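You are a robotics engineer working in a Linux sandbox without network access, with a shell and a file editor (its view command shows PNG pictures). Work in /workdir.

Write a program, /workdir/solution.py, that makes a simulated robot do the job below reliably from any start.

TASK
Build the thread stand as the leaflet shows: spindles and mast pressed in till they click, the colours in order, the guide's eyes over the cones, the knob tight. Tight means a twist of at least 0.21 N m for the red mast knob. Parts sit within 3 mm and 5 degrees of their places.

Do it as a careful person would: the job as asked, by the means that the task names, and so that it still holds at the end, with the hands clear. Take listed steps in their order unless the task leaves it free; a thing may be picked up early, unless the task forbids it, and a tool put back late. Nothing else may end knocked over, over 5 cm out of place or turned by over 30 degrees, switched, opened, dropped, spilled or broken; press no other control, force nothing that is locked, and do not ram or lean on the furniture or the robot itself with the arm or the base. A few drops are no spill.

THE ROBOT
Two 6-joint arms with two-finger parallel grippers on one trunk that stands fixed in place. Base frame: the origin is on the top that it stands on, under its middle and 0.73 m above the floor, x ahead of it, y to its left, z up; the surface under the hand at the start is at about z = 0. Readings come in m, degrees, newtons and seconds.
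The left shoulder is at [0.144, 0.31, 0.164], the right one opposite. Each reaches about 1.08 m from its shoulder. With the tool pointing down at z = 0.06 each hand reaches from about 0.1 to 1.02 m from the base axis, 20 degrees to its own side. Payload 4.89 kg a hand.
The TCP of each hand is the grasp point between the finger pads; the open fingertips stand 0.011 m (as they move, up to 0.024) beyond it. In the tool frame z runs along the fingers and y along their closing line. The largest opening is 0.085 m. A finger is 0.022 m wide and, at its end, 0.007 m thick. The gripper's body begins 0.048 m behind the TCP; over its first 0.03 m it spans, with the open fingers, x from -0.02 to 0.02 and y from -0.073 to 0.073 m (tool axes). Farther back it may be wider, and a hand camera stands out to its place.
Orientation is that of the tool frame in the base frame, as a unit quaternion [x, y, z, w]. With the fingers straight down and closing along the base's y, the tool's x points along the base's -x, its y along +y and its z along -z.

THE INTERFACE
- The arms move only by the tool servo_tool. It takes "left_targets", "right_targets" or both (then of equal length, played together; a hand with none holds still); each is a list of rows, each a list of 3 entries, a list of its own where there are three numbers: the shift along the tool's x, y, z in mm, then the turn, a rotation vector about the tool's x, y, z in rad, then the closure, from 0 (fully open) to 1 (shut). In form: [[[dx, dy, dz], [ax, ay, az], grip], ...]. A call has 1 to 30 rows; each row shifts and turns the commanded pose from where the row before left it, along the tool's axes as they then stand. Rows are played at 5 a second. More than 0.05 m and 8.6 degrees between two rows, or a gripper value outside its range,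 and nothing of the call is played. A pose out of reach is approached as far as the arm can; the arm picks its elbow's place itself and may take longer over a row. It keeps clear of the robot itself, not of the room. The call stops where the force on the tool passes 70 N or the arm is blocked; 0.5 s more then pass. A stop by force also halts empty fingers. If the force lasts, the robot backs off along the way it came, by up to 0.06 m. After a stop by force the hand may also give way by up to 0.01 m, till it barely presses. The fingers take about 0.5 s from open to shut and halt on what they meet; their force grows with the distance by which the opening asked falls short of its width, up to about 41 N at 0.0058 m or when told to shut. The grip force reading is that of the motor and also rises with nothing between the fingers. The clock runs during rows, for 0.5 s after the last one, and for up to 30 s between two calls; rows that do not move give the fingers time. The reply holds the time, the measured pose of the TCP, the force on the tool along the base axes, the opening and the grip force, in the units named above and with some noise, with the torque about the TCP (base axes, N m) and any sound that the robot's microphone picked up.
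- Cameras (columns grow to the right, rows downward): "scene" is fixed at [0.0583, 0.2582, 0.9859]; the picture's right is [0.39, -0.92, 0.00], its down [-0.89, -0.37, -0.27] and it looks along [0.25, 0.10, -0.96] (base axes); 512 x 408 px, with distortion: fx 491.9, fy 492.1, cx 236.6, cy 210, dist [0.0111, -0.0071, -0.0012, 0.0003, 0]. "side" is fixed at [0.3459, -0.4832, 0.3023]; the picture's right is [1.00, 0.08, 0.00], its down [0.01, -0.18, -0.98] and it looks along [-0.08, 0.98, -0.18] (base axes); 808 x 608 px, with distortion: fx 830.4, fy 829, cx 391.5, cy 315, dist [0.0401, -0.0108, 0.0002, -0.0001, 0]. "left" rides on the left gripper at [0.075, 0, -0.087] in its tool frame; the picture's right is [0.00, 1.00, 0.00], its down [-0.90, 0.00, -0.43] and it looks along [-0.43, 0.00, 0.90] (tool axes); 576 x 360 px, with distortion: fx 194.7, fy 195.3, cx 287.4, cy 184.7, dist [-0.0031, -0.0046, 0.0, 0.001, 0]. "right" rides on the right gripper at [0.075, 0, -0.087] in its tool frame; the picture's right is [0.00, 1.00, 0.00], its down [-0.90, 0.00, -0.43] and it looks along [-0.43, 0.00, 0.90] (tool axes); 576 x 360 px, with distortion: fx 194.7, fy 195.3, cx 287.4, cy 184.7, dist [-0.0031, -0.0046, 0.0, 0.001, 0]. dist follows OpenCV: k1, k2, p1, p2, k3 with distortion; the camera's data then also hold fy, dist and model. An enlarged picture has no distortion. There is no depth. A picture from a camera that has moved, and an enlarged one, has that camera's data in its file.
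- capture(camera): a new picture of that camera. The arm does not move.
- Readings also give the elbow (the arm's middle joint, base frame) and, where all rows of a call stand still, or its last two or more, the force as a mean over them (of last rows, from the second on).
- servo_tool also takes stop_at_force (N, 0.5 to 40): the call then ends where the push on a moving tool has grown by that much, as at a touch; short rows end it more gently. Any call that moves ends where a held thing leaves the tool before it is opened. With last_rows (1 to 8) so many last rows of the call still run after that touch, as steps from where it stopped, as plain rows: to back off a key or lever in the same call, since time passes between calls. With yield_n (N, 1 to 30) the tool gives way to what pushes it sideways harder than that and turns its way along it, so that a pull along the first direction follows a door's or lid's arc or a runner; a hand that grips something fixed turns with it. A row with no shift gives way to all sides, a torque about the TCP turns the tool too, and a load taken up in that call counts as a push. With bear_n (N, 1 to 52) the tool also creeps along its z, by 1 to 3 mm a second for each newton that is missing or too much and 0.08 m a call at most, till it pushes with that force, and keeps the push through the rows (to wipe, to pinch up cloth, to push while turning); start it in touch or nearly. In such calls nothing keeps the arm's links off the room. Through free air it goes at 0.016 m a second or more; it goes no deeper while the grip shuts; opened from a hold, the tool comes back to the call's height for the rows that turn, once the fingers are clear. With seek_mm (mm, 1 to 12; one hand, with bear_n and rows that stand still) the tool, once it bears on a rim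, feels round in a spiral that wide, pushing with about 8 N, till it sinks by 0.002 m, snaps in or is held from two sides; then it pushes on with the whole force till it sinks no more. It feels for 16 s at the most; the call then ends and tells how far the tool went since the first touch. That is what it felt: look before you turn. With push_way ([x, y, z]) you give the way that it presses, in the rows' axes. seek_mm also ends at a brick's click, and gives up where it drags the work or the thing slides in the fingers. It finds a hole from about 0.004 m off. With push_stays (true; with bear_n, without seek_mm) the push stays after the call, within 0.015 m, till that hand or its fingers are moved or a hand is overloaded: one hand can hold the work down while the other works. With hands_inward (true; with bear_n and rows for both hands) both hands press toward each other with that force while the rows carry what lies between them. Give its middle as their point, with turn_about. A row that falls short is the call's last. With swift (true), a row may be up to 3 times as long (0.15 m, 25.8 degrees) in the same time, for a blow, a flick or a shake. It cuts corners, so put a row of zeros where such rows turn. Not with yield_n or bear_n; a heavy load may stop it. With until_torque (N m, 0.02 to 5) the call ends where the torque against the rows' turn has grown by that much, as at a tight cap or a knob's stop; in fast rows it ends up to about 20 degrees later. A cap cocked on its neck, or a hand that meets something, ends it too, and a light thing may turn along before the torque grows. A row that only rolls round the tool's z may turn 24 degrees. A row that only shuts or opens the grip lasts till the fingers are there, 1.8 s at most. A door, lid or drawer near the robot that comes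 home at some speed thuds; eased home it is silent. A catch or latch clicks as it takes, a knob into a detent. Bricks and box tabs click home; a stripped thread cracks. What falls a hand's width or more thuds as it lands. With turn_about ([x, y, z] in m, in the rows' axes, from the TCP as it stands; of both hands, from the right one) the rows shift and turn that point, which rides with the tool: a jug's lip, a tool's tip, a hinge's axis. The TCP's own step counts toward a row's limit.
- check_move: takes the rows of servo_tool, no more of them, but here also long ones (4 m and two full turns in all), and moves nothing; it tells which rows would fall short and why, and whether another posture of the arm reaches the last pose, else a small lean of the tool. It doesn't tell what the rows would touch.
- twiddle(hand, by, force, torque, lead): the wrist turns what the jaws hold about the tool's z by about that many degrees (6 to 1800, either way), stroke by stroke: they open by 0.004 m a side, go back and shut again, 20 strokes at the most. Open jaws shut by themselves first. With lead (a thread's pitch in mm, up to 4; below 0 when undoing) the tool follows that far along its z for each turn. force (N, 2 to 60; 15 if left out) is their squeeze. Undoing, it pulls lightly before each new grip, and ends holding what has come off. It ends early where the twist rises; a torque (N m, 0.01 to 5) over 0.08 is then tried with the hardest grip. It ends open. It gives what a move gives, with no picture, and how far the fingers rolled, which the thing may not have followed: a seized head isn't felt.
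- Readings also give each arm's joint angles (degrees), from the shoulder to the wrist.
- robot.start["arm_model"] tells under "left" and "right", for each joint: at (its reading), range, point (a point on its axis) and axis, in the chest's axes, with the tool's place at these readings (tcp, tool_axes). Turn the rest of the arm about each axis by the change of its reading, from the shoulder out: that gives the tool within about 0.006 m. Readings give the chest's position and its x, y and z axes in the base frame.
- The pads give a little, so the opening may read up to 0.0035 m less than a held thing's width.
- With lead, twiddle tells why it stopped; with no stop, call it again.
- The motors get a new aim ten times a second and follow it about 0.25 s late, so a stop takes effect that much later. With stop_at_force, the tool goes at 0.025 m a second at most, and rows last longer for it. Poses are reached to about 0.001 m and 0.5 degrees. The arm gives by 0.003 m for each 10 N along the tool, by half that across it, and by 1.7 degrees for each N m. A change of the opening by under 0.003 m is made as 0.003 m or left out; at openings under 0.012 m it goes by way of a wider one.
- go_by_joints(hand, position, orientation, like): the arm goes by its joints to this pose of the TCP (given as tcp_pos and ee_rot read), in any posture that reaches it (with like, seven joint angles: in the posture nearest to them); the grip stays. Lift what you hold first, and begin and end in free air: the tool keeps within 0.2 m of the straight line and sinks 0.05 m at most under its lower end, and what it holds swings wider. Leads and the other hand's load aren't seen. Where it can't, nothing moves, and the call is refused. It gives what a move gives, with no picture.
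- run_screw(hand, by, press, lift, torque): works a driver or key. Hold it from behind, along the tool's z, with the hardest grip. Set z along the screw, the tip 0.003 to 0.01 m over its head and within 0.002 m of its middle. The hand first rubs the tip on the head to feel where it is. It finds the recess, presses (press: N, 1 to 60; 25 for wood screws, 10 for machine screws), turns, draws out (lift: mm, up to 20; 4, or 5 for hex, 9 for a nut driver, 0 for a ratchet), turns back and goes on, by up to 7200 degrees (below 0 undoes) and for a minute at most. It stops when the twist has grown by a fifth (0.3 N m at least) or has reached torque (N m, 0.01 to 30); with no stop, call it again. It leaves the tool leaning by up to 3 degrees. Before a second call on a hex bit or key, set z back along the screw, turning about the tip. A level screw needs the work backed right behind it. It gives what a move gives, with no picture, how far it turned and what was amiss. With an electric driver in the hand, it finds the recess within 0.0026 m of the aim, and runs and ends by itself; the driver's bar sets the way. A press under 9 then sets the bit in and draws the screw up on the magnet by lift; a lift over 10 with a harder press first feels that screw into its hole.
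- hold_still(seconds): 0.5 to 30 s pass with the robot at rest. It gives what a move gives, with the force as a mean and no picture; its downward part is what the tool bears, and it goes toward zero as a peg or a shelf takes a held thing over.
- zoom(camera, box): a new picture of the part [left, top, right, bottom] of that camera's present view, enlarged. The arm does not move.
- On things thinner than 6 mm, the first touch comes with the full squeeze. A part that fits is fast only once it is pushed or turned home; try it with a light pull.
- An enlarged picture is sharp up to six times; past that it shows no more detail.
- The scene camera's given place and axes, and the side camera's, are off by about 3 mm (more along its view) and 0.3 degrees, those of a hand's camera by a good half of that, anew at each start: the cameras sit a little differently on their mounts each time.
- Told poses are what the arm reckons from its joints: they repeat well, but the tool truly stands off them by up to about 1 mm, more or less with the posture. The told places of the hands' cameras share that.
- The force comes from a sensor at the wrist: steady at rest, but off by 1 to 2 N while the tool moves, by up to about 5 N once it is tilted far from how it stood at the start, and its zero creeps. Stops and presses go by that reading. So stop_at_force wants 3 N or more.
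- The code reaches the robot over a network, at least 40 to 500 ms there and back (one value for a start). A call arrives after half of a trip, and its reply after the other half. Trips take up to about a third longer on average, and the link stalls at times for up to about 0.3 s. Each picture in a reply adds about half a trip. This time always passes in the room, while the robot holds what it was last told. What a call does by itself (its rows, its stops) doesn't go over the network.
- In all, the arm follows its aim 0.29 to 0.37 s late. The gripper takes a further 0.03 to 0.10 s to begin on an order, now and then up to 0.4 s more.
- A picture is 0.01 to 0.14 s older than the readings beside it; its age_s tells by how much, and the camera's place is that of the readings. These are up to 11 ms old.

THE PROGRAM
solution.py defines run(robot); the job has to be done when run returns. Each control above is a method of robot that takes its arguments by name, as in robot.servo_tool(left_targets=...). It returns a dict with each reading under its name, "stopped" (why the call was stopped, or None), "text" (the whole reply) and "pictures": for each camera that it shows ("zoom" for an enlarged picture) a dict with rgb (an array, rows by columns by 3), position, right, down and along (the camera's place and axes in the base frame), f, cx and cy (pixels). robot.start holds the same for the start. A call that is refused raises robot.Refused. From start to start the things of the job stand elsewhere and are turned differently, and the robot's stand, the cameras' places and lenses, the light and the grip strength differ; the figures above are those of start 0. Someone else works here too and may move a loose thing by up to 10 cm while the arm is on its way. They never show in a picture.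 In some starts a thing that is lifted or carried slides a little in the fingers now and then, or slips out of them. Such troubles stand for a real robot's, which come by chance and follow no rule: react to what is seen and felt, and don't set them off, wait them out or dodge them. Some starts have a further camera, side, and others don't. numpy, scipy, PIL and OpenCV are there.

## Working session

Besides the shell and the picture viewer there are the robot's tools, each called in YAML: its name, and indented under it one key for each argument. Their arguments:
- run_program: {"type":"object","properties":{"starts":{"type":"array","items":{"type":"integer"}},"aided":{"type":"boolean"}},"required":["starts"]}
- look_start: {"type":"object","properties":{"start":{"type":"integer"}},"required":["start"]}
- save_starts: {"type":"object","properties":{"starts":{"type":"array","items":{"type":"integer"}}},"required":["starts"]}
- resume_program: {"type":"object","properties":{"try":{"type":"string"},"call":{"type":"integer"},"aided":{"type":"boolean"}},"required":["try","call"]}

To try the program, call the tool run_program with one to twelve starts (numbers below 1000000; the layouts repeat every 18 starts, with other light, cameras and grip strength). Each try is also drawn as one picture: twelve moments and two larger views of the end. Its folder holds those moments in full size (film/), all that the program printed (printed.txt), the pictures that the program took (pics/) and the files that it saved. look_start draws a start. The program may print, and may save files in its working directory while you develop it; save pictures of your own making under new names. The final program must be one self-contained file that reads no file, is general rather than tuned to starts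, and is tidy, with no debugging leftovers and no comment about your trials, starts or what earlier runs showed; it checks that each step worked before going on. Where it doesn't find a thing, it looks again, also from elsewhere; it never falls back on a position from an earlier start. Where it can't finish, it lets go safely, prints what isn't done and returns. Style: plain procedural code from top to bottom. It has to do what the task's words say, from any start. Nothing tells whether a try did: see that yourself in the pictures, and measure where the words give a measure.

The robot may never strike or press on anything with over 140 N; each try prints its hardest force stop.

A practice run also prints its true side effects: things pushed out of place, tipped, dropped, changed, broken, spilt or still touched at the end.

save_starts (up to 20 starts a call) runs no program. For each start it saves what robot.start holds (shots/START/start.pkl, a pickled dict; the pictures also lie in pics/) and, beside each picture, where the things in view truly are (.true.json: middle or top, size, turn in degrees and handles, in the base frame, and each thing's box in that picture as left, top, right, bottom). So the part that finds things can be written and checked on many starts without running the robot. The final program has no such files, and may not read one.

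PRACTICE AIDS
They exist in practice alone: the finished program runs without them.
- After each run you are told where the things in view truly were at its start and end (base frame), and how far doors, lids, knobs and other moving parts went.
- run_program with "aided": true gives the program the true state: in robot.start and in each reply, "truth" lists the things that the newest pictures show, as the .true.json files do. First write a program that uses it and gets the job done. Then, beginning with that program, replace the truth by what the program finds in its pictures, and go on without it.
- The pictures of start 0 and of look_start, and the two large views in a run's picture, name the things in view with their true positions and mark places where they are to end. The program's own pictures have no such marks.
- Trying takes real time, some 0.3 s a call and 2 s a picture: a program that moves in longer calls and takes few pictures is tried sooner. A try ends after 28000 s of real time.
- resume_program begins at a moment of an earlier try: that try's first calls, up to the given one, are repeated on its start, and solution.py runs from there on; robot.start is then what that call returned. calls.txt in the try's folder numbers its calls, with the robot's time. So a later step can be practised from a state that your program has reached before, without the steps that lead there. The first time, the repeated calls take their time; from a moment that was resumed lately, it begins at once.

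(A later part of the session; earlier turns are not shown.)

```bash
cd /workdir; cat src/45_things.py src/60_looking.py src/65_search.py src/66_finding.py
```

```text
# ---------------------------------------------------------------- what is known of the room and the things

CONES = ("pink cone", "cream cone", "teal cone")          # in the order of the sockets
SPINDLES = ("spindle 1", "spindle 2", "spindle 3")
HOLDERS = ("holder 1", "holder 2", "holder 3")
BYSTANDERS = ("drum", "roll", "leaflet 1", "leaflet 2")
ON_TABLE = ("base", *BYSTANDERS, "rack", "guide", *CONES, *HOLDERS, "knob")
THINGS = {}       # name -> its pose T, the thing that it sits on, and whether it is lost from view
ROOM = dict(wall=None, back=0.68, cameras=[], area=None)      # y of the left wall, x of the back wall


class Trouble(Exception):
    """A step did not work out as planned."""


def other(hand):
    return HANDS[hand == "left"]


def kind_of(name):
    return next(word for word in name.split() if word in SHAPES)


def shape_of(name):
    return SHAPES[kind_of(name)]


def placed_shape(name):
    return moved(shape_of(name), THINGS[name]["T"])


def note(name, T, on=None):
    """Notes where a thing is; what sits on it goes along."""
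    for child in family(name)[1:]:
        note(child, T @ inverse(THINGS[name]["T"]) @ THINGS[child]["T"], name)
    THINGS[name] = dict(T=T, on=on, lost=False)


def family(name):
    return [name] + [child for child, thing in THINGS.items() if thing["on"] == name]


def assembly(name):
    """The shape of a thing together with what sits on it."""
    return join(shape_of(name), *[moved(placed_shape(child), inverse(THINGS[name]["T"])) for child in family(name)[1:]])


def lose(name):
    for member in family(name):
        THINGS[member] = dict(THINGS[member], lost=True, on=None if member == name else name)


def hand_with(name):
    return next((hand for hand, load in STATE["held"].items() if load["name"] == name), None)


def make_seat(on, place, rim=0.0):
    """A place (mm) on another thing or on the table, and the height at which a part begins to go into it."""
    return dict(on=on, T=pose(np.array(place) * MM), depth=max(rim - place[2], 0) * MM)


def seat_pose(seat):
    return THINGS[seat["on"]]["T"] @ seat["T"] if seat["on"] else seat["T"]


def sitter(seat):
    """The name of the thing in a seat, if there is one."""
    return next((name for name in standing() if THINGS[name]["on"] == seat["on"]
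                 and distance(THINGS[name]["T"], seat_pose(seat)) < 3.5 * MM), None)


def rack_seats(name):
    """The holes of the rack that this part fits."""
    holes = {"spindle": RACK_X[:3], "mast": RACK_X[3:]}.get(kind_of(name), ())
    return [make_seat("rack", (x, 0, 10), 34) for x in holes if "rack" in standing()]


def standing(skip=()):
    """The names of the things whose places are known and that are in no hand."""
    return [name for name, thing in THINGS.items() if name not in skip and not hand_with(name) and not thing["lost"]]


def blocks_around(*skip):
    return [block for name in standing(skip) for block in placed_shape(name)["blocks"]]


def solids_around(*skip):
    """What may hide a thing: the other things, what the hands hold, and the robot's fixed body."""
    shapes = [placed_shape(name) for name in standing(skip)] + [SHAPES["robot"]]
    shapes += [moved(shape_of(load["name"]), tool_pose(hand) @ load["grip"])
               for hand, load in STATE["held"].items() if load["name"] not in skip]
    return [solid for s in shapes for solid in s["solids"]]


def corners_of(s):
    return surface_balls(s)[:, :3]


def has_place(name, T, gap=-0.006):
    """Whether a thing could be at T with this gap to the others."""
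    s = moved(shape_of(name), T)
    points = np.vstack([corners_of(s)] + [frame[:3, 3] for frame, _, _ in s["blocks"]])
    return (block_gaps(points, blocks_around(*family(name)) + SHAPES["robot"]["blocks"]).min() > gap
            and ROOM["wall"] + 0.01 - points[:, 1].max() > gap)


# ---------------------------------------------------------------- looking

HAND_CAMERA = {}     # each hand camera's place in its tool frame, and its lens
BALL = unit(RANDOM.normal(size=(60, 3)))


def read_cameras(start):
    for name, picture in start["pictures"].items():
        view = make_view(name, picture)
        if name in HANDS:
            HAND_CAMERA[name] = dict(view, camera=inverse(tool_pose(name)) @ view["told"])
        else:
            ROOM["cameras"].append(view["told"][:3, 3])


def hand_view(hand, T):
    """What the hand's camera would be with the tool at T, without a picture."""
    return dict(HAND_CAMERA[hand], camera=T @ HAND_CAMERA[hand]["camera"] @ MOUNTS[hand], mask=None, hiders=[])


def gripper_solids(T, opening):
    half, tip = opening / 2 / MM, fingertip(opening) / MM
    pieces = [prism(rectangle(42, 60), -85, -47)]
    for s in (-1, 1):
        pieces += [at(prism(rectangle(24, 15), tip - 42, tip + 1), 0, s * (half + 7)),
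                   at(prism(rectangle(40, 40), tip - 80, tip - 37), 0, s * (half + 18))]
    return moved(join(*pieces), T)["solids"]


def mask_arms(view):
    """Marks what the arms hide in a view; a hand's own gripper hides only what lies behind it."""
    view["mask"] = np.zeros(view["image"].shape[:2], np.uint8)
    for hand in HANDS:
        centres, radii, link = body_balls(hand, joints(hand), STATE["reading"][hand + "_width"])
        pixels, depth = project(view, centres[0])
        if hand == view["name"]:
            view["hiders"] = gripper_solids(tool_pose(hand), STATE["reading"][hand + "_width"])
            depth[link >= 5] = 0
        for centre, radius, away in zip(centres[0], radii, depth):
            if away > radius + 0.01:
                rim = project(view, centre + radius * BALL)[0]
                cv2.fillConvexPoly(view["mask"], cv2.convexHull(np.clip(rim, -9999, 9999).astype(np.int32)), 1)
    return view


def take(camera, box=None):
    """A new view from a camera, or of a part of its picture, enlarged."""
    if box is None:
        picture = call("capture", camera=camera)["pictures"][camera]
    else:
        picture = call("zoom", camera=camera, box=[int(round(v)) for v in box])["pictures"]["zoom"]
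    return mask_arms(make_view(camera, picture))


def take_close(hand, points, border=0.012):
    """An enlarged view from a hand's camera that holds these points."""
    view = hand_view(hand, tool_pose(hand))
    pixels, depth = project(view, np.asarray(points))
    size = view["size"]
    low, high = np.clip(pixels.min(0), 0, size), np.clip(pixels.max(0), 0, size)
    extent = high - low + 2 * border * view["f"] / max(np.median(depth), 0.05)
    half = size / 2 * np.clip((extent / size).max(), 1 / 6, 1)
    middle = np.clip((low + high) / 2, half, size - half)
    return take(hand, [*(middle - half), *(middle + half)])


def viewpoints(hand, point, away):
    """Tool poses that give a hand's camera a clear view of a point, as (effort, eye, pose)."""
    scene, solids, found = setting(hand, alone=True), solids_around(), []
    for heading, tilt, more in product(range(0, 360, 30), (0, 20, 40), (0, 0.05, 0.1)):
        T = facing(point, heading * DEG, tilt * DEG) @ pose(-Z * (away + more))
        q = solve_joints(hand, T)
        if q is not None and clearance(scene, q)[0] > 0.02 and lowest_point(scene, q) > cruise():
            eye = hand_view(hand, T)["camera"][:3, 3]
            sight = np.linspace(point + 0.05 * unit(eye - point), eye, 12)
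            centres, radii, link = body_balls(hand, q, scene["opening"])
            blocked = (ball_gaps(sight[None], np.full(12, 0.01), centres[:, link < 5], radii[link < 5])[0] < 0
                       or hidden(sight[:1], eye, solids)[0])
            found.append((0.3 * np.abs(q - joints(hand)).sum() + tilt / 40 + 10 * more + 5 * blocked, eye, T))
    return found


def look_at(point, away, eyes, hands=HANDS):
    """Takes a hand's camera to a view of a point that differs from the earlier eyes; returns that hand, or None."""
    options = [(effort + 1.5 * (hand != STATE["busy"]) + 3 * (hand in STATE["held"]), hand, eye, T)
               for hand in hands for effort, eye, T in viewpoints(hand, point, away)
               if all(np.linalg.norm(eye - earlier) > 0.1 for earlier in eyes)]
    for _, hand, eye, T in sorted(options, key=lambda option: option[0])[:6]:
        with suppress(Trouble):
            make_way(hand, [T])
            travel(hand, T)
            eyes.append(eye)
            return hand
    return None


# ---------------------------------------------------------------- searching for shapes
# Views are laid onto level planes. Edges that truly lie in a plane fall on one another there, whatever the view.

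def blind_spots(view):
    """Where in a view the robot hides the room."""
    columns, rows = np.meshgrid(*[np.arange(1.5, n, 4) for n in view["size"]])
    rays = np.stack([columns - view["middle"][0], rows - view["middle"][1], 0 * rows + view["f"]], -1) / view["f"]
    covered = hidden(apply(view["camera"], 0.2 * rays.reshape(-1, 3)), view["camera"][:3, 3], view["hiders"])
    covered = cv2.resize(covered.reshape(rows.shape).astype(np.uint8), tuple(view["size"].tolist()))
    return cv2.dilate(covered | view["mask"], np.ones((7, 7), np.uint8))


def make_chart(views, low=(-0.14, -0.65), high=(0.82, 0.85), cell=0.0025):
    size = [cv2.getOptimalDFTSize(int((b - a) / cell)) for a, b in zip(low, high)]
    spots = np.stack(np.meshgrid(*[a + cell * np.arange(n) for a, n in zip(low, size)], [0], indexing="ij"), -1)[:, :, 0]
    sources = []
    for view in views:
        blur = max(0.3, 0.35 * cell * view["f"] / view["camera"][2, 3])
        image = cv2.GaussianBlur(100 * np.log(view["image"].clip(0) + 15), (0, 0), blur)
        sources.append((view, image, 1 - blind_spots(view).astype(np.float32)))
    return dict(views=views, sources=sources, spots=spots.astype(np.float32), cell=cell, layers={})


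def edge_layer(chart, height):
    """The edges in one plane as complex numbers whose angle is twice that of the edge's normal."""
    total, weights = 0, 0.25
    for view, image, is_open in chart["sources"]:
        pixels, depth = project(view, chart["spots"] + Z * height)
        pixels = pixels.astype(np.float32)
        flat = cv2.remap(image, pixels, None, cv2.INTER_LINEAR, borderMode=cv2.BORDER_REPLICATE)
        slope = (cv2.Scharr(flat, -1, 0, 1) + 1j * cv2.Scharr(flat, -1, 1, 0)) / 32
        edges = (slope * slope).sum(2)
        edges /= np.maximum(np.abs(edges), 1.3 * cv2.GaussianBlur(np.abs(edges), (0, 0), 1.5)) + 25
        detail = (view["f"] * chart["cell"]) ** 2 * max(view["camera"][2, 3] - height, 0) / np.maximum(depth, 0.02) ** 3
        weight = cv2.remap(is_open, pixels, None, cv2.INTER_NEAREST) * (depth > 0.03) * np.minimum(detail, 1.5)
        total, weights = total + weight * edges, weights + weight
    return (total / weights).astype(np.complex64)


def search(chart, s, yaws=(0,), count=6):
    """The likeliest places of a shape that stands on the table, as (score, pose), best first."""
    points, tangents = edges_of(s, 50 * Z)
    apart = max(0.02, np.linalg.norm(points[:, :2], axis=1).max())
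    shares = np.mean([~hidden(points, turn(Z, a) @ (Z + 0.5 * X), s["solids"]) for a in np.arange(6) * np.pi / 3], 0)
    level = (np.abs(tangents[:, 2]) < 0.3) & (shares > 0.2)
    points, tangents, shares = points[level], tangents[level], shares[level] ** 2
    heights, size = np.round(points[:, 2] / 0.004).astype(int), chart["spots"].shape[:2]
    for height in set(heights) - set(chart["layers"]):
        layer = edge_layer(chart, height * 0.004)
        parts = np.dstack([layer.real, layer.imag])
        parts = cv2.GaussianBlur(parts, (0, 0), 0.6) - cv2.GaussianBlur(parts, (0, 0), 5)
        chart["layers"][height] = fft2(parts[..., 0] + 1j * parts[..., 1])
    best, best_yaw = np.full(size, -1.0), np.zeros(size)
    for yaw in yaws:
        R, spectrum = turn(Z, yaw * DEG), 0
        cells = np.round(points @ R.T / chart["cell"]).astype(int)[:, :2] % size
        values = -shares * (tangents @ R.T @ [1, 1j, 0]) ** 2 / shares.sum()
        for height in set(heights):
            stamp, here = np.zeros(size, np.complex64), heights == height
            np.add.at(stamp, tuple(cells[here].T), values[here])
            spectrum = spectrum + chart["layers"][height] * fft2(stamp).conj()
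        score = ifft2(spectrum).real
        best, best_yaw = np.maximum(best, score), np.where(score > best, yaw, best_yaw)
    found = []
    for _ in range(count):
        cell = np.unravel_index(best.argmax(), size)
        found.append((best[cell], pose(chart["spots"][cell], turn(Z, best_yaw[cell] * DEG))))
        best[np.linalg.norm(chart["spots"] - chart["spots"][cell], axis=2) < apart] = -1
    return found


# ---------------------------------------------------------------- finding the things on the table

REDNESS = {"knob": (0.22, 1), "pink cone": (0.135, 0.7), "cream cone": (-0.07, 0.135), "teal cone": (-1, -0.07)}
YAWS = {"base": range(0, 360, 5), "rack": range(0, 180, 3), "guide": range(0, 360, 6), "leaflet": range(-104, -75, 2)}
LEVEL = (8, 8, 0.01, 0.01, 0.01, 5)


def has_colour(name, T, views):
    low, high = REDNESS.get(name, (-1, 1))
    return low < redness(shape_of(name), T, views) < high


def slid_to_fit(name, T, views):
    """Slides a wide thing along its x till its ends lie on the strongest edges."""
    s = shape_of(name)
    ends = np.abs(s["tangents"][:, 0]) < 0.5
    ends = shape(s["points"][ends], s["tangents"][ends])

    def contrast(A):
        seen = [(view, *visible_edges(view, moved(ends, A))[:2]) for view in views]
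        powers = [seek_edges(view, *edge_pixels(view, p, t)[:2], 2)[1] for view, p, t in seen if len(p)]
        return sum(np.minimum(power, 20).sum() for power in powers)

    places = sorted((T @ pose(X * x) for x in np.arange(-0.3, 0.3, 0.004)), key=contrast, reverse=True)
    return next((A for A in places[:12] if has_place(name, A, 0.012)), T)


def candidates(name, chart, rest=np.eye(4), yaws=None):
    """Places where the chart shows the thing, as (certainty, pose), best first."""
    kind, views, found = kind_of(name), chart["views"], []
    s, around = assembly(name) if kind == "base" else shape_of(name), solids_around(*family(name))
    for score, T in search(chart, moved(s, rest), yaws or YAWS.get(kind, (0,)), 4 if kind in YAWS else 8):
        if score > 0.13 and kind == "leaflet":
            T = slid_to_fit(name, fit(s, T, views, (0.01, 8, 0.01, 0.01, 0.01, 2), (5, 3), axes=T[:3, :3]), views)
        if score > 0.13 and has_place(name, T @ rest):
            T = fit(moved(s, rest), T, views, LEVEL, (4, 2.5, 1.5), around) @ rest
            if has_colour(name, T, views) and has_place(name, T):
                found.append((score * agreement(s, T, views, around)[0], T))
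    return sorted(found, key=lambda f: -f[0])


def find_wall(views):
    """The wall's foot is the strongest long line on the robot's left."""
    chart = make_chart(views, (0, 0.44), (0.6, 0.95))
    lines = -edge_layer(chart, 0).real.mean(0)
    ROOM["wall"] = float(chart["spots"][0, (lines - cv2.GaussianBlur(lines[None], (0, 0), 6)[0]).argmax(), 1])


def find_things(views, least):
    """Notes afresh each thing that the views show with at least this certainty."""
    THINGS.clear()
    chart = make_chart(views)
    for name in ON_TABLE:
        found = candidates(name, chart)
        log("find", name, [(round(c, 2), show(T)) for c, T in found[:2]])  #D
        if found and found[0][0] > (0.06 if name in BYSTANDERS else least):
            note(name, found[0][1])


def fill_rack(views):
    """Tells at which end of the rack the mast stands; the spindles stand in the other holes."""
    upper = join(bar(14, 14, 110, 200, 4), bar(10, 10, 200, 216))

    def mast_shows(T):
        first = T @ rack_seats("mast")[0]["T"]
        return agreement(upper, fit(upper, first, views, (2, 2, 0.01, 0.01, 0.01, 0.01), (3, 2)), views)[0]

    note("rack", max((THINGS["rack"]["T"] @ spin(yaw) for yaw in (0, 180)), key=mast_shows))
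    for name, seat in zip((*SPINDLES, "mast"), rack_seats("spindle") + rack_seats("mast")):
        note(name, seat_pose(seat), "rack")
```

```bash
cd /workdir; cat src/67_watching.py src/70_grips.py
```

```text
# ---------------------------------------------------------------- keeping track of the things

STANDING = (4, 4, 0.5, 0.1, 0.1, 3)


def best_fit(name, starts, view, spread, **options):
    """The best fit of a thing, with what sits on it, from several first guesses: agreement, share in sight, pose."""
    s, around = assembly(name), solids_around(*family(name))
    lobes = (0, 15, -15) if name == "knob" else (0,)
    fits = [fit(s, T @ spin(yaw), [view], spread, others=around, **options) for T in starts for yaw in lobes]
    return max(((*agreement(s, T, [view], around), T) for T in fits), key=lambda found: found[0] * found[1] ** 0.2)


def sighting(hand, name, T, spread):
    """Fits a thing that should be near T to an enlarged picture: agreement, share in sight, pose."""
    view = take_close(hand, corners_of(moved(assembly(name), T)))
    share, sights, found = best_fit(name, [T], view, spread)
    snap("locate", name, view, T, found, share, sights)  #D
    return share, sights, found


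def locate(hand, name, T, spread=STANDING, least=0.5):
    """The pose of a thing that should be near T; None if a close look does not show it there."""
    share, sights, found = sighting(hand, name, T, spread)
    return found if share > least and sights > 0.15 else None


def confirm(hand, name):
    """Makes sure of a thing's pose, as far as it is in sight, before the hand works on it."""
    T = THINGS[name]["T"]
    share, sights, found = sighting(hand, name, levelled(T) if name in ("base", "rack") else T, STANDING)
    if sights > 0.1 and share < 0.5:
        lose(name)
        raise Trouble(f"the {name} is not where it was")
    if sights > 0.1:
        note(name, found, THINGS[name]["on"])


def look_around(hand):
    """Makes sure that the loose things near a hand are still where they were."""
    view = take(hand)
    for name in standing():
        T = THINGS[name]["T"]
        near = np.linalg.norm((T - tool_pose(hand))[:2, 3]) < 0.2
        if near and THINGS[name]["on"] is None and kind_of(name) != "leaflet":
            share, sights, found = best_fit(name, [T], view, STANDING, reaches=(3, 2, 1.2))
            log("  around", name, f"{share:.2f} {sights:.2f} {distance(T, found) / MM:.1f}")  #D
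            if sights > 0.4 and (share < 0.55 or distance(T, found) > 2.5 * MM):
                confirm(hand, name)


def table_spots(near):
    """Points all over the table's working part, nearest first."""
    spots = [np.array([x, y, 0]) for x in (0.08, 0.26, 0.44) for y in np.arange(ROOM["wall"] - 0.12, -0.3, -0.2)]
    return sorted((spot for spot in spots if block_gaps(spot, SHAPES["robot"]["blocks"]) > 0),
                  key=lambda spot: np.linalg.norm(spot - near))


def near_sight(view, T):
    return in_sight(view, T[None, :3, 3])[0] and distance(T, view["camera"]) < 0.5


def find_again(name, seats, looks):
    """Looks for a thing in these seats and on the table, first from where the hand is, then from elsewhere."""
    last, hand, views, eyes = THINGS[name]["T"], STATE["busy"], [], []
    spots = 2 * [last[:3, 3] * [1, 1, 0]] + table_spots(last[:3, 3])
    for look in range(looks):
        hand = look_at(spots.pop(0), 0.24, eyes) if look and spots else hand
        if hand is None:
            continue
        views = views[-2:] + [take(hand)]
        for seat in seats:
            if not sitter(seat) and near_sight(views[-1], seat_pose(seat)):
                confirm(hand, seat["on"])
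                if locate(hand, name, seat_pose(seat), SEATED, 0.7) is not None:
                    return note(name, seat_pose(seat), seat["on"])
        chart = make_chart(views + [take("scene")])
        places = sorted((place for rest, yaws in rests(name) for place in candidates(name, chart, rest, yaws)),
                        key=lambda place: -place[0])
        log("  places", name, [(round(c, 2), show(T)) for c, T in places[:4]])  #D
        for certainty, T in places[:4]:
            T = spun_like(T, last, 180) if name == "rack" else T
            if near_sight(views[-1], T):
                found = locate(hand, name, T, least=0.6)
                if found is not None:
                    return note(name, found)
            elif certainty > 0.15 and look % 2 == 0:
                spots.insert(0, T[:3, 3])


def rests(name):
    """The poses in which a thing can rest on the table, each with the turns worth trying."""
    return [(np.eye(4), None)]


def find_lost(seats):
    """Finds what is lost from view; seats tells for a part where it may have come to sit."""
    for name in [name for name, thing in THINGS.items() if thing["lost"] and thing["on"] is None]:
        needed = name not in BYSTANDERS and (name != "rack" or "mast" not in family("base"))
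        find_again(name, seats.get(name, []) + rack_seats(name), 16 if needed else 3)
        if THINGS[name]["lost"] and needed:
            raise Trouble(f"the {name} is nowhere to be seen")
        if THINGS[name]["lost"]:
            del THINGS[name]


def survey(start):
    """Looks all around from where the hands start, finds how the cameras sit, and finds the things."""
    views = [mask_arms(make_view(name, start["pictures"][name])) for name in (*HANDS, "scene")]
    find_wall(views)
    for hand in HANDS:
        T = shifted(tool_pose(hand), Z * max(0.34 - tool_pose(hand)[2, 3], 0))
        slide(hand, T, 0.03)
        for roll in (115, -115, 0):
            with suppress(Trouble):
                travel(hand, T @ spin(roll))
                views.append(take(hand))
    find_things([view for view in views if view["name"] in HANDS], 0.12)
    marks = [name for name in THINGS if kind_of(name) != "leaflet"]
    calibrate([shape_of(name) for name in marks], [THINGS[name]["T"] for name in marks], views, 1, (7, 5, 3.5, 2.5, 1.5))
    find_things(views, 0.17)
    find_wall(views)
    ROOM["back"] = max([THINGS[name]["T"][0, 3] + 0.205 for name in THINGS if "leaflet" in name], default=ROOM["back"])
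    for name in ON_TABLE:
        if name not in THINGS and name not in BYSTANDERS:
            THINGS[name] = dict(T=pose((0.3, ROOM["wall"] - 0.35, 0)), on=None, lost=True)
    find_lost({})
    fill_rack([view for view in views if view["name"] in HANDS] + [take(STATE["busy"])])
    corners = np.vstack([corners_of(placed_shape(name)) for name in standing(BYSTANDERS)])
    ROOM["area"] = cv2.convexHull(corners[:, :2].astype(np.float32))


def calibrate_closely(hand):
    """Finds more exactly how a hand's camera sits, from three near views of the base."""
    eyes, views = [], []
    while len(views) < 3 and look_at(THINGS["base"]["T"][:3, 3], 0.18, eyes, [hand]):
        confirm(hand, "base")
        views.append(take_close(hand, corners_of(placed_shape("base"))))
        views[-1]["hiders"] += solids_around(*family("base"))
    if len(views) > 1:
        note("base", calibrate([assembly("base")], [THINGS["base"]["T"]], views, 0.5, (3, 2, 1.2, 0.8, 0.6))[0])
    log("mount", hand, len(views), np.round(twist_between(np.eye(4), MOUNTS[hand]) / np.repeat([MM, DEG], 3), 2))  #D
    STATE["calibrated"].add(hand)


# ---------------------------------------------------------------- choosing grips
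# Per kind, in mm: how low on it the fingertips reach, its width there and its top; then the turn (degrees) that
# leaves it the same. A grip is the tool's pose in the part's frame.

GRIPS = {
    "spindle": dict(floor=58, width=10, top=90, same=15),
    "holder": dict(floor=6.5, width=33, top=36, same=15),
    "cone": dict(floor=66, width=43, top=108, same=15),
    "mast": dict(floor=172, width=14, top=228, same=90),
    "guide": dict(floor=3, width=25, top=18, same=360),
    "knob": dict(floor=4, width=30, top=20, same=15),
}
TILTS = (0, 15, 30, -15, 45, -30, 60, -45)
LIFT, HOVER = 0.04, 0.035      # how far a part is lifted to be free, and how high it is brought over a seat's rim


def grip_of(name, yaw, tilt):
    """The grip that is turned about the part's axis and tilted off it, the camera's side rising."""
    g, sine, cosine = GRIPS[kind_of(name)], abs(np.sin(tilt * DEG)), np.cos(tilt * DEG)
    depth = 4 + 8 * sine
    point = Z * (g["floor"] + depth * cosine + 11 * sine) * MM
    return facing(point, yaw * DEG, tilt * DEG) @ pose(Z * (depth * MM - fingertip(g["width"] * MM)))


def open_for(name):
    return (GRIPS[kind_of(name)]["width"] + 18) * MM


def backed(name, T, more=0.0):
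    """The tool's pose drawn back from a grip till the fingers are well clear of the part."""
    g = GRIPS[kind_of(name)]
    return T @ pose(-Z * ((g["top"] - g["floor"] + 22) * MM + more))


def room_along(scene, *poses):
    path = straight(scene["hand"], *poses, step=0.025)
    return -1.0 if path is None else clearance(scene, path).min()


def room_cost(room):
    return np.inf if room < 2.5 * MM else max(0.016 - room, 0) ** 2 / 0.008 ** 2


def grip_cost(scene, name, T, rise):
    """The cost of the tightness for open fingers that come to or leave T, and for closed ones up to rise above it."""
    scene = dict(scene, opening=open_for(name), load=None)
    room = room_along(scene, backed(name, T), T)
    if room > 0:
        room = min(room, room_along(dict(scene, opening=GRIPS[kind_of(name)]["width"] * MM), T, shifted(T, Z * rise)))
    return room_cost(room)


def ready_pose(hand, name, T):
    """Where the hand waits before it goes in to the grip at T: drawn back to cruising height if there is room."""
    scene, near = setting(hand, alone=True, opening=open_for(name)), backed(name, T)
    poses = [backed(name, T, more) for more in np.linspace(max(cruise() + 0.03 - near[2, 3], 0), 0, 4)]
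    return next((A for A in poses if room_along(scene, A, near) > 0.008), near)


def roll_cost(hand, T, q):
    return np.abs(solve_joints(hand, T) - q)[3:].sum() / 20


def bad_luck(name, hand, T):
    """The cost of a grip for being like those that did not work on this part."""
    return sum(1 + 4 * (angle_between(T, tried) < 40 * DEG) for what, which, tried in STATE["mishaps"]
               if (what, which) == (name, hand) and distance(T, tried) < 0.04)


def yaws_for(name):
    return (90, 270) if name == "guide" else range(0, 360, GRIPS[kind_of(name)]["same"])


def can_take(name):
    """Whether there is room for any grip on a part where it stands."""
    scenes = [setting(hand, [name], alone=True) for hand in HANDS]
    return any(grip_cost(scene, name, THINGS[name]["T"] @ grip_of(name, yaw, tilt), LIFT) < 2
               for tilt in TILTS for scene in scenes for yaw in yaws_for(name))


def ways_to_carry(name, start, seat):
    """Yields ways (hand, grip, goal) to take a part at start and to lower it into a seat, the best first."""
    same, ways = GRIPS[kind_of(name)]["same"], []
    tiers = [(abs(tilt) / 30 + 0.3 * (tilt < 0) + 0.7 * (hand != STATE["busy"]), hand, tilt)
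             for hand in HANDS for tilt in TILTS]
    if name == "knob" and seat["on"]:      # it is screwed on about the tool's axis, which needs room all around
        tiers = [(toll + sum(min(grip_cost(setting(hand, [name], alone=True), name, seat_pose(seat) @ grip_of(name, yaw, 0), 0), 3)
                             for yaw in range(0, 360, 45)), hand, 0) for toll, hand, tilt in tiers if tilt == 0]
    for toll, hand, tilt in sorted(tiers):
        while ways and ways[0][0] < toll:
            yield ways.pop(0)[1:]
        scene, at_goal = setting(hand, [name], alone=True), {}
        for yaw in yaws_for(name):
            grip = grip_of(name, yaw, tilt)
            cost, options = toll + grip_cost(scene, name, start @ grip, LIFT) + bad_luck(name, hand, start @ grip), []
            for extra in range(0, 360, same) if cost < np.inf else ():
                goal, key = seat_pose(seat) @ spin(extra), (yaw + extra) % 360
                if key not in at_goal:
                    at_goal[key] = grip_cost(scene, name, goal @ grip, seat["depth"] + HOVER)
                if at_goal[key] < np.inf:
                    effort = (roll_cost(hand, start @ grip, joints(hand))
                              + roll_cost(hand, goal @ grip, solve_joints(hand, start @ grip)))
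                    options.append((cost + at_goal[key] + effort, hand, grip, goal))
            ways += sorted(options, key=lambda way: way[0])[:1]
        ways.sort(key=lambda way: way[0])
    yield from (way[1:] for way in ways)


def choose_way(name, seat):
    """The best hand and grip with which the whole trip to a seat can be made; None if there is none."""
    for hand, grip, goal in islice(ways_to_carry(name, THINGS[name]["T"], seat), 12):
        taking, giving = THINGS[name]["T"] @ grip, goal @ grip
        ready, lifted = ready_pose(hand, name, taking), shifted(taking, Z * LIFT)
        hover = shifted(giving, Z * (seat["depth"] + HOVER))
        make_way(hand, [ready, taking, hover, giving])
        laden = setting(hand, [name], opening=GRIPS[kind_of(name)]["width"] * MM, load=(kind_of(name), inverse(grip)))
        paths = [path_to(setting(hand, opening=open_for(name)), tool_pose(hand), ready),
                 straight(hand, ready, taking, lifted), path_to(laden, lifted, hover), straight(hand, hover, giving)]
        log("  way", name, hand, f"tilt {180 - lean_of(grip) / DEG:.0f}", [p is not None for p in paths])  #D
        if all(path is not None for path in paths) and in_reach(hand, paths):
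            return hand, grip
    return None


def free_seats(name):
    """Places where a part can be set down for a while: holes of the rack, or the roomiest spots among the parts."""
    if kind_of(name) in ("spindle", "mast"):
        return [seat for seat in rack_seats(name) if not sitter(seat)]
    spots = [(x, y, 0) for x in np.arange(0.1, 0.55, 0.035) for y in np.arange(-0.1, ROOM["wall"] - 0.1, 0.035)
             if cv2.pointPolygonTest(ROOM["area"], (x, y), True) > 0.02]
    blocks, seats = blocks_around(name) + SHAPES["robot"]["blocks"], []
    for spot, yaw in product(spots, range(0, 360, 90) if name == "guide" else (0,)):
        T = pose(spot, THINGS["base"]["T"][:3, :3]) @ spin(yaw)
        room = block_gaps(corners_of(moved(shape_of(name), T)), blocks).min()
        if room > 0.02 and distance(T, THINGS[name]["T"]) > 0.02:
            seats.append((distance(T, THINGS["base"]["T"]) - 8 * min(room, 0.07), dict(on=None, T=T, depth=0.0)))
    return [seat for _, seat in sorted(seats, key=lambda option: option[0])]
```

```bash
cd /workdir; cat src/80_handling.py src/85_fastening.py src/90_job.py
```

```text
# ---------------------------------------------------------------- taking a part

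def reach_for(hand, name, grip):
    """Brings the open fingers around a part, looking at it on the way."""
    planned = THINGS[name]["T"]

    def target():
        return spun_like(THINGS[name]["T"], planned, 1 if GRIPS[kind_of(name)]["same"] < 90 else 360) @ grip

    STATE["opening"][hand] = open_for(name)
    travel(hand, ready_pose(hand, name, target()))
    look_around(hand)
    if distance(tool_pose(hand), backed(name, target())) > 0.015:
        confirm(hand, name)
        slide(hand, backed(name, target()))
    confirm(hand, name)
    if distance(THINGS[name]["T"], planned) > 0.007:
        raise Trouble(f"the {name} has moved")
    settle(hand, backed(name, target()))
    if slide(hand, target(), 0.005, stop_at_force=5)["stopped"]:
        STATE["mishaps"].append((name, hand, target()))
        settle(hand, backed(name, tool_pose(hand), 0.01))
        raise Trouble(f"the fingers met something on the way to the {name}")
    settle(hand, target())


def pick(hand, name, grip):
    """Takes a part and lifts it free."""
    reach_for(hand, name, grip)
    width = GRIPS[kind_of(name)]["width"] * MM
    STATE["opening"][hand] = set_fingers(hand, 0)[hand + "_width"]
    if abs(STATE["opening"][hand] - width) > 4 * MM:
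        set_fingers(hand, open_for(name))
        STATE["mishaps"].append((name, hand, tool_pose(hand)))
        settle(hand, backed(name, tool_pose(hand)))
        lose(name)
        raise Trouble(f"the fingers did not close on the {name} as they should")
    inside = inverse(tool_pose(hand)) @ THINGS[name]["T"]
    inside[1, 3] -= apply(inside, pinch_point(name))[1]
    STATE["held"][hand] = dict(name=name, grip=inside, taken=inside, width=width)
    note(name, THINGS[name]["T"])
    slide(hand, shifted(tool_pose(hand), Z * LIFT), 0.01)


def pinch_point(name):
    return Z * (GRIPS[kind_of(name)]["floor"] + 8) * MM


def measure_grip(hand):
    """Finds how the part sits in the fingers: as it did, or slid and swung between the pads."""
    load, tool = STATE["held"][hand], tool_pose(hand)
    name, T = load["name"], tool @ load["taken"]
    view = take_close(hand, corners_of(moved(shape_of(name), T)), 0.02)
    options = dict(axes=tool[:3, :3], pivot=pinch_point(name))
    sway = 0.15 if kind_of(name) == "spindle" else 1      # a spindle's mirroring shaft shows little of its lean
    share, sights, found = best_fit(name, [T], view, (1.5, 0.5, 1, 0.1, sway, 0.1), **options)
    snap("grip", name, view, T, found, share, sights)  #D
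    pinch, steps = pose(apply(T, pinch_point(name)), tool[:3, :3]), np.arange(-6, 7) * int(sway)
    guesses = [shifted(pinch @ pose(X * aside * MM, turn(Y, swing * DEG)) @ inverse(pinch) @ T, -Z * down * MM)
               for aside, swing, down in product(set(steps[::2] * 1.5), set(steps * 3), range(-9, 31, 2))]
    guesses = likeliest(shape_of(name), guesses, view, 8)
    slid = best_fit(name, guesses, view, (4 * sway, 0.5, 4, 0.1, 4 * sway, 0.1), **options)
    snap("slid", name, view, T, slid[2], *slid[:2])  #D
    if slid[0] > max(share + 0.12, 0.65):
        share, sights, found = slid
        load["taken"] = inverse(tool) @ found
        log("  accept", np.round(twist_between(T, found) / np.repeat([MM, DEG], 3)).astype(int).tolist())  #D
    if share > 0.45:
        load["grip"] = inverse(tool) @ found
    log_held(hand)  #D


def likeliest(s, guesses, view, count):
    """The guesses at a shape's pose whose edges fall most nearly on edges of the picture."""
    T = guesses[len(guesses) // 2]
    points, tangents = edges_of(moved(s, T), view["camera"][:3, 3])
    shown = ~hidden(points, view["camera"][:3, 3], moved(s, T)["solids"])
    points, tangents = apply(inverse(T), points[shown]), tangents[shown] @ T[:3, :3]
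    slope = ((view["gx"] + 1j * view["gy"]) ** 2).sum(2)
    slope /= np.abs(slope) + 6 * view["grain"] ** 2
    field = cv2.GaussianBlur(np.dstack([slope.real, slope.imag]), (0, 0), 0.8 * MM * view["f"] / distance(T, view["camera"]))

    def score(A):
        pixels, normals, _ = edge_pixels(view, apply(A, points), tangents @ A[:3, :3].T)
        return (sample(field, pixels[:, None])[:, 0] @ [1, 1j] * (normals @ [1, -1j]) ** 2).real.mean()

    return sorted(guesses, key=score, reverse=True)[:count]


# ---------------------------------------------------------------- setting a part into its seat

SEATED = (1.5, 1.5, 1, 1, 1, 2)


def carry_over(hand, seat):
    """Takes the held part to above a seat; returns the seat as spun to suit the arm, or None if there is no way."""
    load = STATE["held"][hand]
    name, grip, rise = load["name"], inverse(load["grip"]), seat["depth"] + HOVER
    scene, options = setting(hand, alone=True), []
    for extra in range(0, 360, GRIPS[kind_of(name)]["same"]):
        T = seat_pose(seat) @ spin(extra) @ grip
        cost = grip_cost(scene, name, T, rise)
        if cost < np.inf and (name != "knob" or not seat["on"] or lean_of(T) > 174 * DEG):
            options.append((cost + roll_cost(hand, T, joints(hand)), extra, T))
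    for _, extra, T in sorted(options, key=lambda option: option[0])[:6]:
        make_way(hand, [T, shifted(T, Z * rise)])
        paths = [path_to(setting(hand), tool_pose(hand), shifted(T, Z * rise)), straight(hand, shifted(T, Z * rise), T)]
        if paths[0] is not None and in_reach(hand, paths):
            follow(hand, paths[0], shifted(T, Z * rise))
            return dict(seat, T=seat["T"] @ spin(extra))
    return None


def tool_over(hand, seat, height):
    """The tool's pose that holds its part at this height over a seat."""
    return shifted(seat_pose(seat), Z * height) @ inverse(STATE["held"][hand]["grip"])


def height_over(hand, seat):
    return (tool_pose(hand) @ STATE["held"][hand]["grip"] - seat_pose(seat))[2, 3]


def lower(hand, seat, force):
    """Lowers the held part till it meets this force, slowly at the rim and at the bottom; tells whether it did."""
    heights = [height_over(hand, seat)]
    while len(heights) < 2 or heights[-1] > -4 * MM:
        heights.append(heights[-1] - (2 if min(abs(heights[-1] - seat["depth"]), heights[-1]) < 8 * MM else 5) * MM)
    reply = play(hand, [shifted(aimed(hand), Z * (height - heights[0])) for height in heights[1:]], stop_at_force=force)
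    log("  lowered to", round(height_over(hand, seat) / MM, 1))  #D
    return bool(reply["stopped"])


def push_down(hand, force, shifts):
    """Presses straight down with a steady force while the tool goes through these shifts."""
    play(hand, [shifted(aimed(hand), shift) for shift in shifts], bear_n=force, push_way=(-tool_pose(hand)[2, :3]).tolist())


def force_on(hand):
    return np.array(STATE["reading"][hand + "_ft_force"])


def feel_for_hole(hand, seat):
    """Rubs the held part round in a small spiral, pressing lightly, till it sinks or is held from the side."""
    first, rest, out = height_over(hand, seat), force_on(hand), np.sqrt(np.linspace(0, 1, 61))
    spiral = 2.6 * MM * out[:, None] * np.stack([np.cos(8 * np.pi * out), np.sin(8 * np.pi * out), 0 * out], 1)
    for steps in np.diff(spiral, axis=0).reshape(-1, 2, 3):
        push_down(hand, 4, np.cumsum(steps, 0))
        if height_over(hand, seat) < first - 2 * MM or np.linalg.norm((force_on(hand) - rest)[:2]) > 7:
            break
    log("  felt to", round(height_over(hand, seat) / MM, 1))  #D


def sight_mast(hand):
    """Looks past the held part at the mast's tip, which tells its place better than the base far below does."""
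    here, T = tool_pose(hand), THINGS["base"]["T"]
    for aside in (0.03, -0.03):
        if room_along(setting(hand), here, here @ pose(Y * aside)) > 0.004:
            settle(hand, here @ pose(Y * aside))
            break
    whole = assembly("base")
    tip = (whole["points"][:, 2] > 0.17) & (np.linalg.norm(whole["points"][:, :2] - [0, MAST_Y * MM], axis=1) < 0.02)
    tip = shape(whole["points"][tip], whole["tangents"][tip], solids=whole["solids"])
    view, around = take_close(hand, apply(T, tip["points"])), solids_around(*family("base"))
    found = fit(tip, T, [view], (2, 2, 0.3, 0.01, 0.01, 0.01), (2, 1.2, 0.8, 0.6), around)
    share, sights = agreement(tip, found, [view], around)
    snap("tip", "base", view, T, found, share, sights)  #D
    if share > 0.6 and sights > 0.4:
        note("base", found)


def insert(hand, seat):
    """Lines the held part up with a seat by sight and lowers it to the bottom."""
    name = STATE["held"][hand]["name"]
    look_around(hand)
    measure_grip(hand)
    if seat["on"]:
        confirm(hand, seat["on"])
        if name in ("guide", "knob"):
            sight_mast(hand)
            settle(hand, tool_over(hand, seat, seat["depth"] + HOVER))
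        settle(hand, tool_over(hand, seat, seat["depth"] + 6 * MM))
        if name not in ("guide", "knob"):
            confirm(hand, seat["on"])
        measure_grip(hand)
    settle(hand, tool_over(hand, seat, seat["depth"] + 3 * MM))
    touched, entered = lower(hand, seat, 4), max(seat["depth"] / 3, 3 * MM)
    for force in (8, 14) if touched and seat["on"] else ():
        if height_over(hand, seat) > entered:
            feel_for_hole(hand, seat)
        if height_over(hand, seat) > 3.5 * MM:
            lower(hand, seat, force)
    if not touched or (seat["on"] and height_over(hand, seat) > entered):
        settle(hand, shifted(tool_pose(hand), Z * (seat["depth"] + HOVER - height_over(hand, seat))))
        raise Trouble(f"the {name} did not go in")


def let_go(hand, seat):
    """Opens the fingers, draws them back and checks that the part is in its seat."""
    name = STATE["held"].pop(hand)["name"]
    note(name, seat_pose(seat), seat["on"])
    set_fingers(hand, open_for(name))
    settle(hand, backed(name, tool_pose(hand), 0.01))
    if seat["on"]:
        confirm(hand, seat["on"])
    T = locate(hand, name, seat_pose(seat), SEATED)
    if not clicked() and (T is None or distance(T, seat_pose(seat)) > 3.5 * MM):
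        lose(name)
        raise Trouble(f"the {name} does not sit where it was put")
    if not seat["on"]:
        note(name, T)


def move(name, seat):
    """Takes a part, unless a hand has it already, and lowers it into a seat; returns the seat as spun, or None."""
    if not hand_with(name):
        way = choose_way(name, seat)
        if way is None:
            return None
        if way[0] not in STATE["calibrated"]:
            calibrate_closely(way[0])
        pick(way[0], name, way[1])
        measure_grip(way[0])
    spun = carry_over(hand_with(name), seat)
    if spun:
        insert(hand_with(name), spun)
    return spun


def foreseen(steps, work):
    """What work() gives in the room as it will be after these steps."""
    now = dict(THINGS)
    for names, seat in steps:
        for name in [name for name in names if THINGS[name]["on"] != "base"][:1]:
            THINGS[name] = dict(T=seat_pose(seat), on="base", lost=False)
    result = work()
    THINGS.update(now)
    return result


def set_aside(name, then=None, steps=()):
    """Sets a part down in a free place from which, after these steps, it can be taken on to the seat then."""
    seats = (seat for seat in free_seats(name)[:12]
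             if then is None or foreseen(steps, lambda: next(ways_to_carry(name, seat_pose(seat), then), None)))
    spun = next(filter(None, (move(name, seat) for seat in seats)), None)
    if spun is None:
        raise Trouble(f"there is no way to move the {name}")
    let_go(hand_with(name), spun)


def bring(name, seat):
    """Lowers a part into its seat, by way of a free place where one grip does not serve both ends."""
    spun = move(name, seat)
    if spun is None:
        set_aside(name, seat)
        spun = move(name, seat)
    if spun is None:
        raise Trouble(f"there is no way to bring the {name} to its seat")
    return spun


# ---------------------------------------------------------------- pressing home and tightening

KNOB_TIGHT = make_seat("base", (0, MAST_Y, 234))


def clicked():
    return any(word in STATE["heard"] for word in ("snap", "click"))


def over_top(name, heading, tilt):
    """The tool's pose in which the shut fingers' lowest edge touches the middle of a part's top."""
    top = apply(THINGS[name]["T"], Z * GRIPS[kind_of(name)]["top"] * MM)
    return facing(top, heading * DEG, tilt * DEG) @ pose((0.01 * np.sign(tilt), 0, -fingertip(0)))


def press_home(name):
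    """Presses on a part's top with shut fingers, ever harder, till it clicks."""
    options = []
    for hand in HANDS:
        scene = setting(hand, [name], alone=True, opening=0.0)
        for heading, tilt in product(range(0, 360, 20), (0, 15, 30, -15)):
            T = over_top(name, heading, tilt)
            cost = room_cost(room_along(scene, shifted(T, Z * 0.025), shifted(T, -Z * 0.004)))
            if cost < np.inf:
                cost += abs(tilt) / 15 + 1.5 * (hand != STATE["busy"]) + roll_cost(hand, T, joints(hand))
                options.append((cost, hand, heading, tilt))
    if not options:
        raise Trouble(f"there is no way to press on the {name}")
    _, hand, heading, tilt = min(options)
    make_way(hand, [over_top(name, heading, tilt)])
    if hand not in STATE["calibrated"]:
        calibrate_closely(hand)
    travel(hand, shifted(over_top(name, heading, tilt), Z * 0.025))
    confirm(hand, "base")
    set_fingers(hand, 0)
    T = over_top(name, heading, tilt)
    settle(hand, shifted(T, Z * 0.006))
    touched = slide(hand, shifted(T, -Z * 0.004), 0.002, stop_at_force=4)["stopped"]
    for force in (15, 25, 35, 45, 52):
        if touched and not clicked() and tool_pose(hand)[2, 3] > T[2, 3] - 0.004:
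            push_down(hand, force, np.zeros((6, 3)))
    settle(hand, shifted(T, Z * 0.03))
    if not touched:
        lose(name)
    if not clicked():
        raise Trouble(f"the {name} did not click")


def twist_on(hand):
    """Grips the knob and rolls it slowly on till it resists; returns the torque that it took, and opens."""
    set_fingers(hand, 0)
    rest, T = STATE["reading"][hand + "_wrist_torque"][2], aimed(hand)
    reply = play(hand, [T @ spin(1.5 * (i + 1)) for i in range(30)], until_torque=0.3)
    set_fingers(hand, open_for("knob"))
    log("  twist", rest, reply[hand + "_wrist_torque"], reply["stopped"])  #D
    return abs(reply[hand + "_wrist_torque"][2] - rest)


def tighten(seat):
    """Screws the knob down on the guide; seat is where it sits when it is tight."""
    hand = hand_with("knob")
    if hand:
        note("knob", tool_pose(hand) @ STATE["held"].pop(hand)["grip"], "base")
    else:
        hand, grip, _ = next(ways_to_carry("knob", THINGS["knob"]["T"], seat), (None, None, None))
        if hand is None:
            raise Trouble("there is no way to the knob")
        make_way(hand, [THINGS["knob"]["T"] @ grip])
        reach_for(hand, "knob", grip)
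    STATE["opening"][hand], torque = open_for("knob"), 0.0
    for _ in range(6):
        reply = call("twiddle", hand=hand, by=1800, force=15, torque=0.28, lead=1.0)
        if "torque asked" in reply["text"]:
            torque = twist_on(hand)
        if torque > 0.24 or reply[hand + "_width"] < 0.03:
            break
    set_fingers(hand, open_for("knob"))
    settle(hand, backed("knob", tool_pose(hand), 0.01))
    note("knob", seat_pose(seat), "base")
    confirm(hand, "base")
    if locate(hand, "knob", seat_pose(seat), SEATED) is None:
        lose("knob")
        raise Trouble("the knob is not down on the guide")
    if torque <= 0.24:
        raise Trouble("the knob is not tight")


# ---------------------------------------------------------------- the job

def list_steps():
    """The leaflet's steps as (parts that may be used, seat); the sockets far from the left arm are filled first."""
    def socket(i):
        return apply(THINGS["base"]["T"], np.array([SOCKET_X[i], SOCKET_Y, 0]) * MM)

    order = sorted(range(3), key=lambda i: -np.linalg.norm(socket(i) - STATE["arm"]["left"]["foot"]))
    return ([(SPINDLES, make_seat("base", (SOCKET_X[i], SOCKET_Y, 16), 34)) for i in order]
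            + [(HOLDERS, make_seat("base", (SOCKET_X[i], SOCKET_Y, 34), 106)) for i in order]
            + [((CONES[i],), make_seat("base", (SOCKET_X[i], SOCKET_Y, 38), 106)) for i in order]
            + [(("mast",), make_seat("base", (0, MAST_Y, 16), 42)),
               (("guide",), make_seat("base", (0, MAST_Y, 216), 244)),
               (("knob",), make_seat("base", (0, MAST_Y, 240), 244))])


def next_part(names, seat):
    """Of like parts, the one that is in the seat or in a hand already, else the free one that is easiest to bring."""
    free = [name for name in names if THINGS[name]["on"] != "base"]
    begun = [name for name in names if hand_with(name) or name == sitter(seat)]
    if begun or len(free) < 2:
        return (begun + free + list(names))[0]
    free.sort(key=lambda name: -distance(THINGS[name]["T"], pose(STATE["arm"]["left"]["foot"])))
    return next((name for name in free if next(ways_to_carry(name, THINGS[name]["T"], seat), None)), free[0])


def save_from_blocking(steps):
    """Sets aside each later part that the growing stand would put out of the hands' reach."""
    for i, ((name, *others), seat) in enumerate(steps):
        if i and not others and not foreseen(steps[:i], lambda: can_take(name)) and can_take(name):
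            set_aside(name, seat, steps[:i])


def do_step(steps):
    names, seat = steps[0]
    find_lost({name: [seat, KNOB_TIGHT] if name == "knob" else [seat] for name in names})
    name = next_part(names, seat)
    log("== step", name)  #D
    if THINGS[name]["on"] != "base":
        STATE["heard"] = ""
        spun = bring(name, seat)
        hand = hand_with(name)
        if kind_of(name) in ("spindle", "mast") and not clicked():
            slide(hand, shifted(tool_pose(hand), -Z * 0.007), 0.0015, stop_at_force=15)
        if name != "knob":
            let_go(hand, spun)
    if kind_of(name) in ("spindle", "mast") and not clicked():
        press_home(name)
    if name == "knob":
        tighten(KNOB_TIGHT)


def persist(work, *arguments, attempts=7):
    """Does a piece of work, beginning it anew after a trouble; tells whether it got done."""
    for _ in range(attempts):
        try:
            work(*arguments)
            return True
        except (Trouble, STATE["robot"].Refused) as trouble:
            print(trouble)
            log("!! trouble", trouble)  #D
    return False


def withdraw():
    """Sets down what a hand still holds and raises both hands clear."""
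    for hand in list(STATE["held"]):
        persist(set_aside, STATE["held"][hand]["name"], attempts=1)
    for hand in HANDS:
        path = way_out(setting(hand), joints(hand), 0.07)[1]
        if len(path) > 1:
            follow(hand, path, forward(hand, path[-1])[0][0])


def run(robot):
    dev_begin(robot)  #D
    STATE.update(robot=robot, reading=robot.start, opening={hand: 0.085 for hand in HANDS})
    read_arm_model(robot.start)
    read_cameras(robot.start)
    if not persist(survey, robot.start, attempts=1):
        return print("Not done: the parts were not all found, so nothing is built.")
    steps = list_steps()
    while steps:
        persist(save_from_blocking, steps, attempts=2)
        if not persist(do_step, steps):
            break
        steps.pop(0)
    persist(withdraw, attempts=2)
    print("Not done: " + ", ".join(kind_of(names[0]) for names, _ in steps) if steps else "The thread stand is built.")
```

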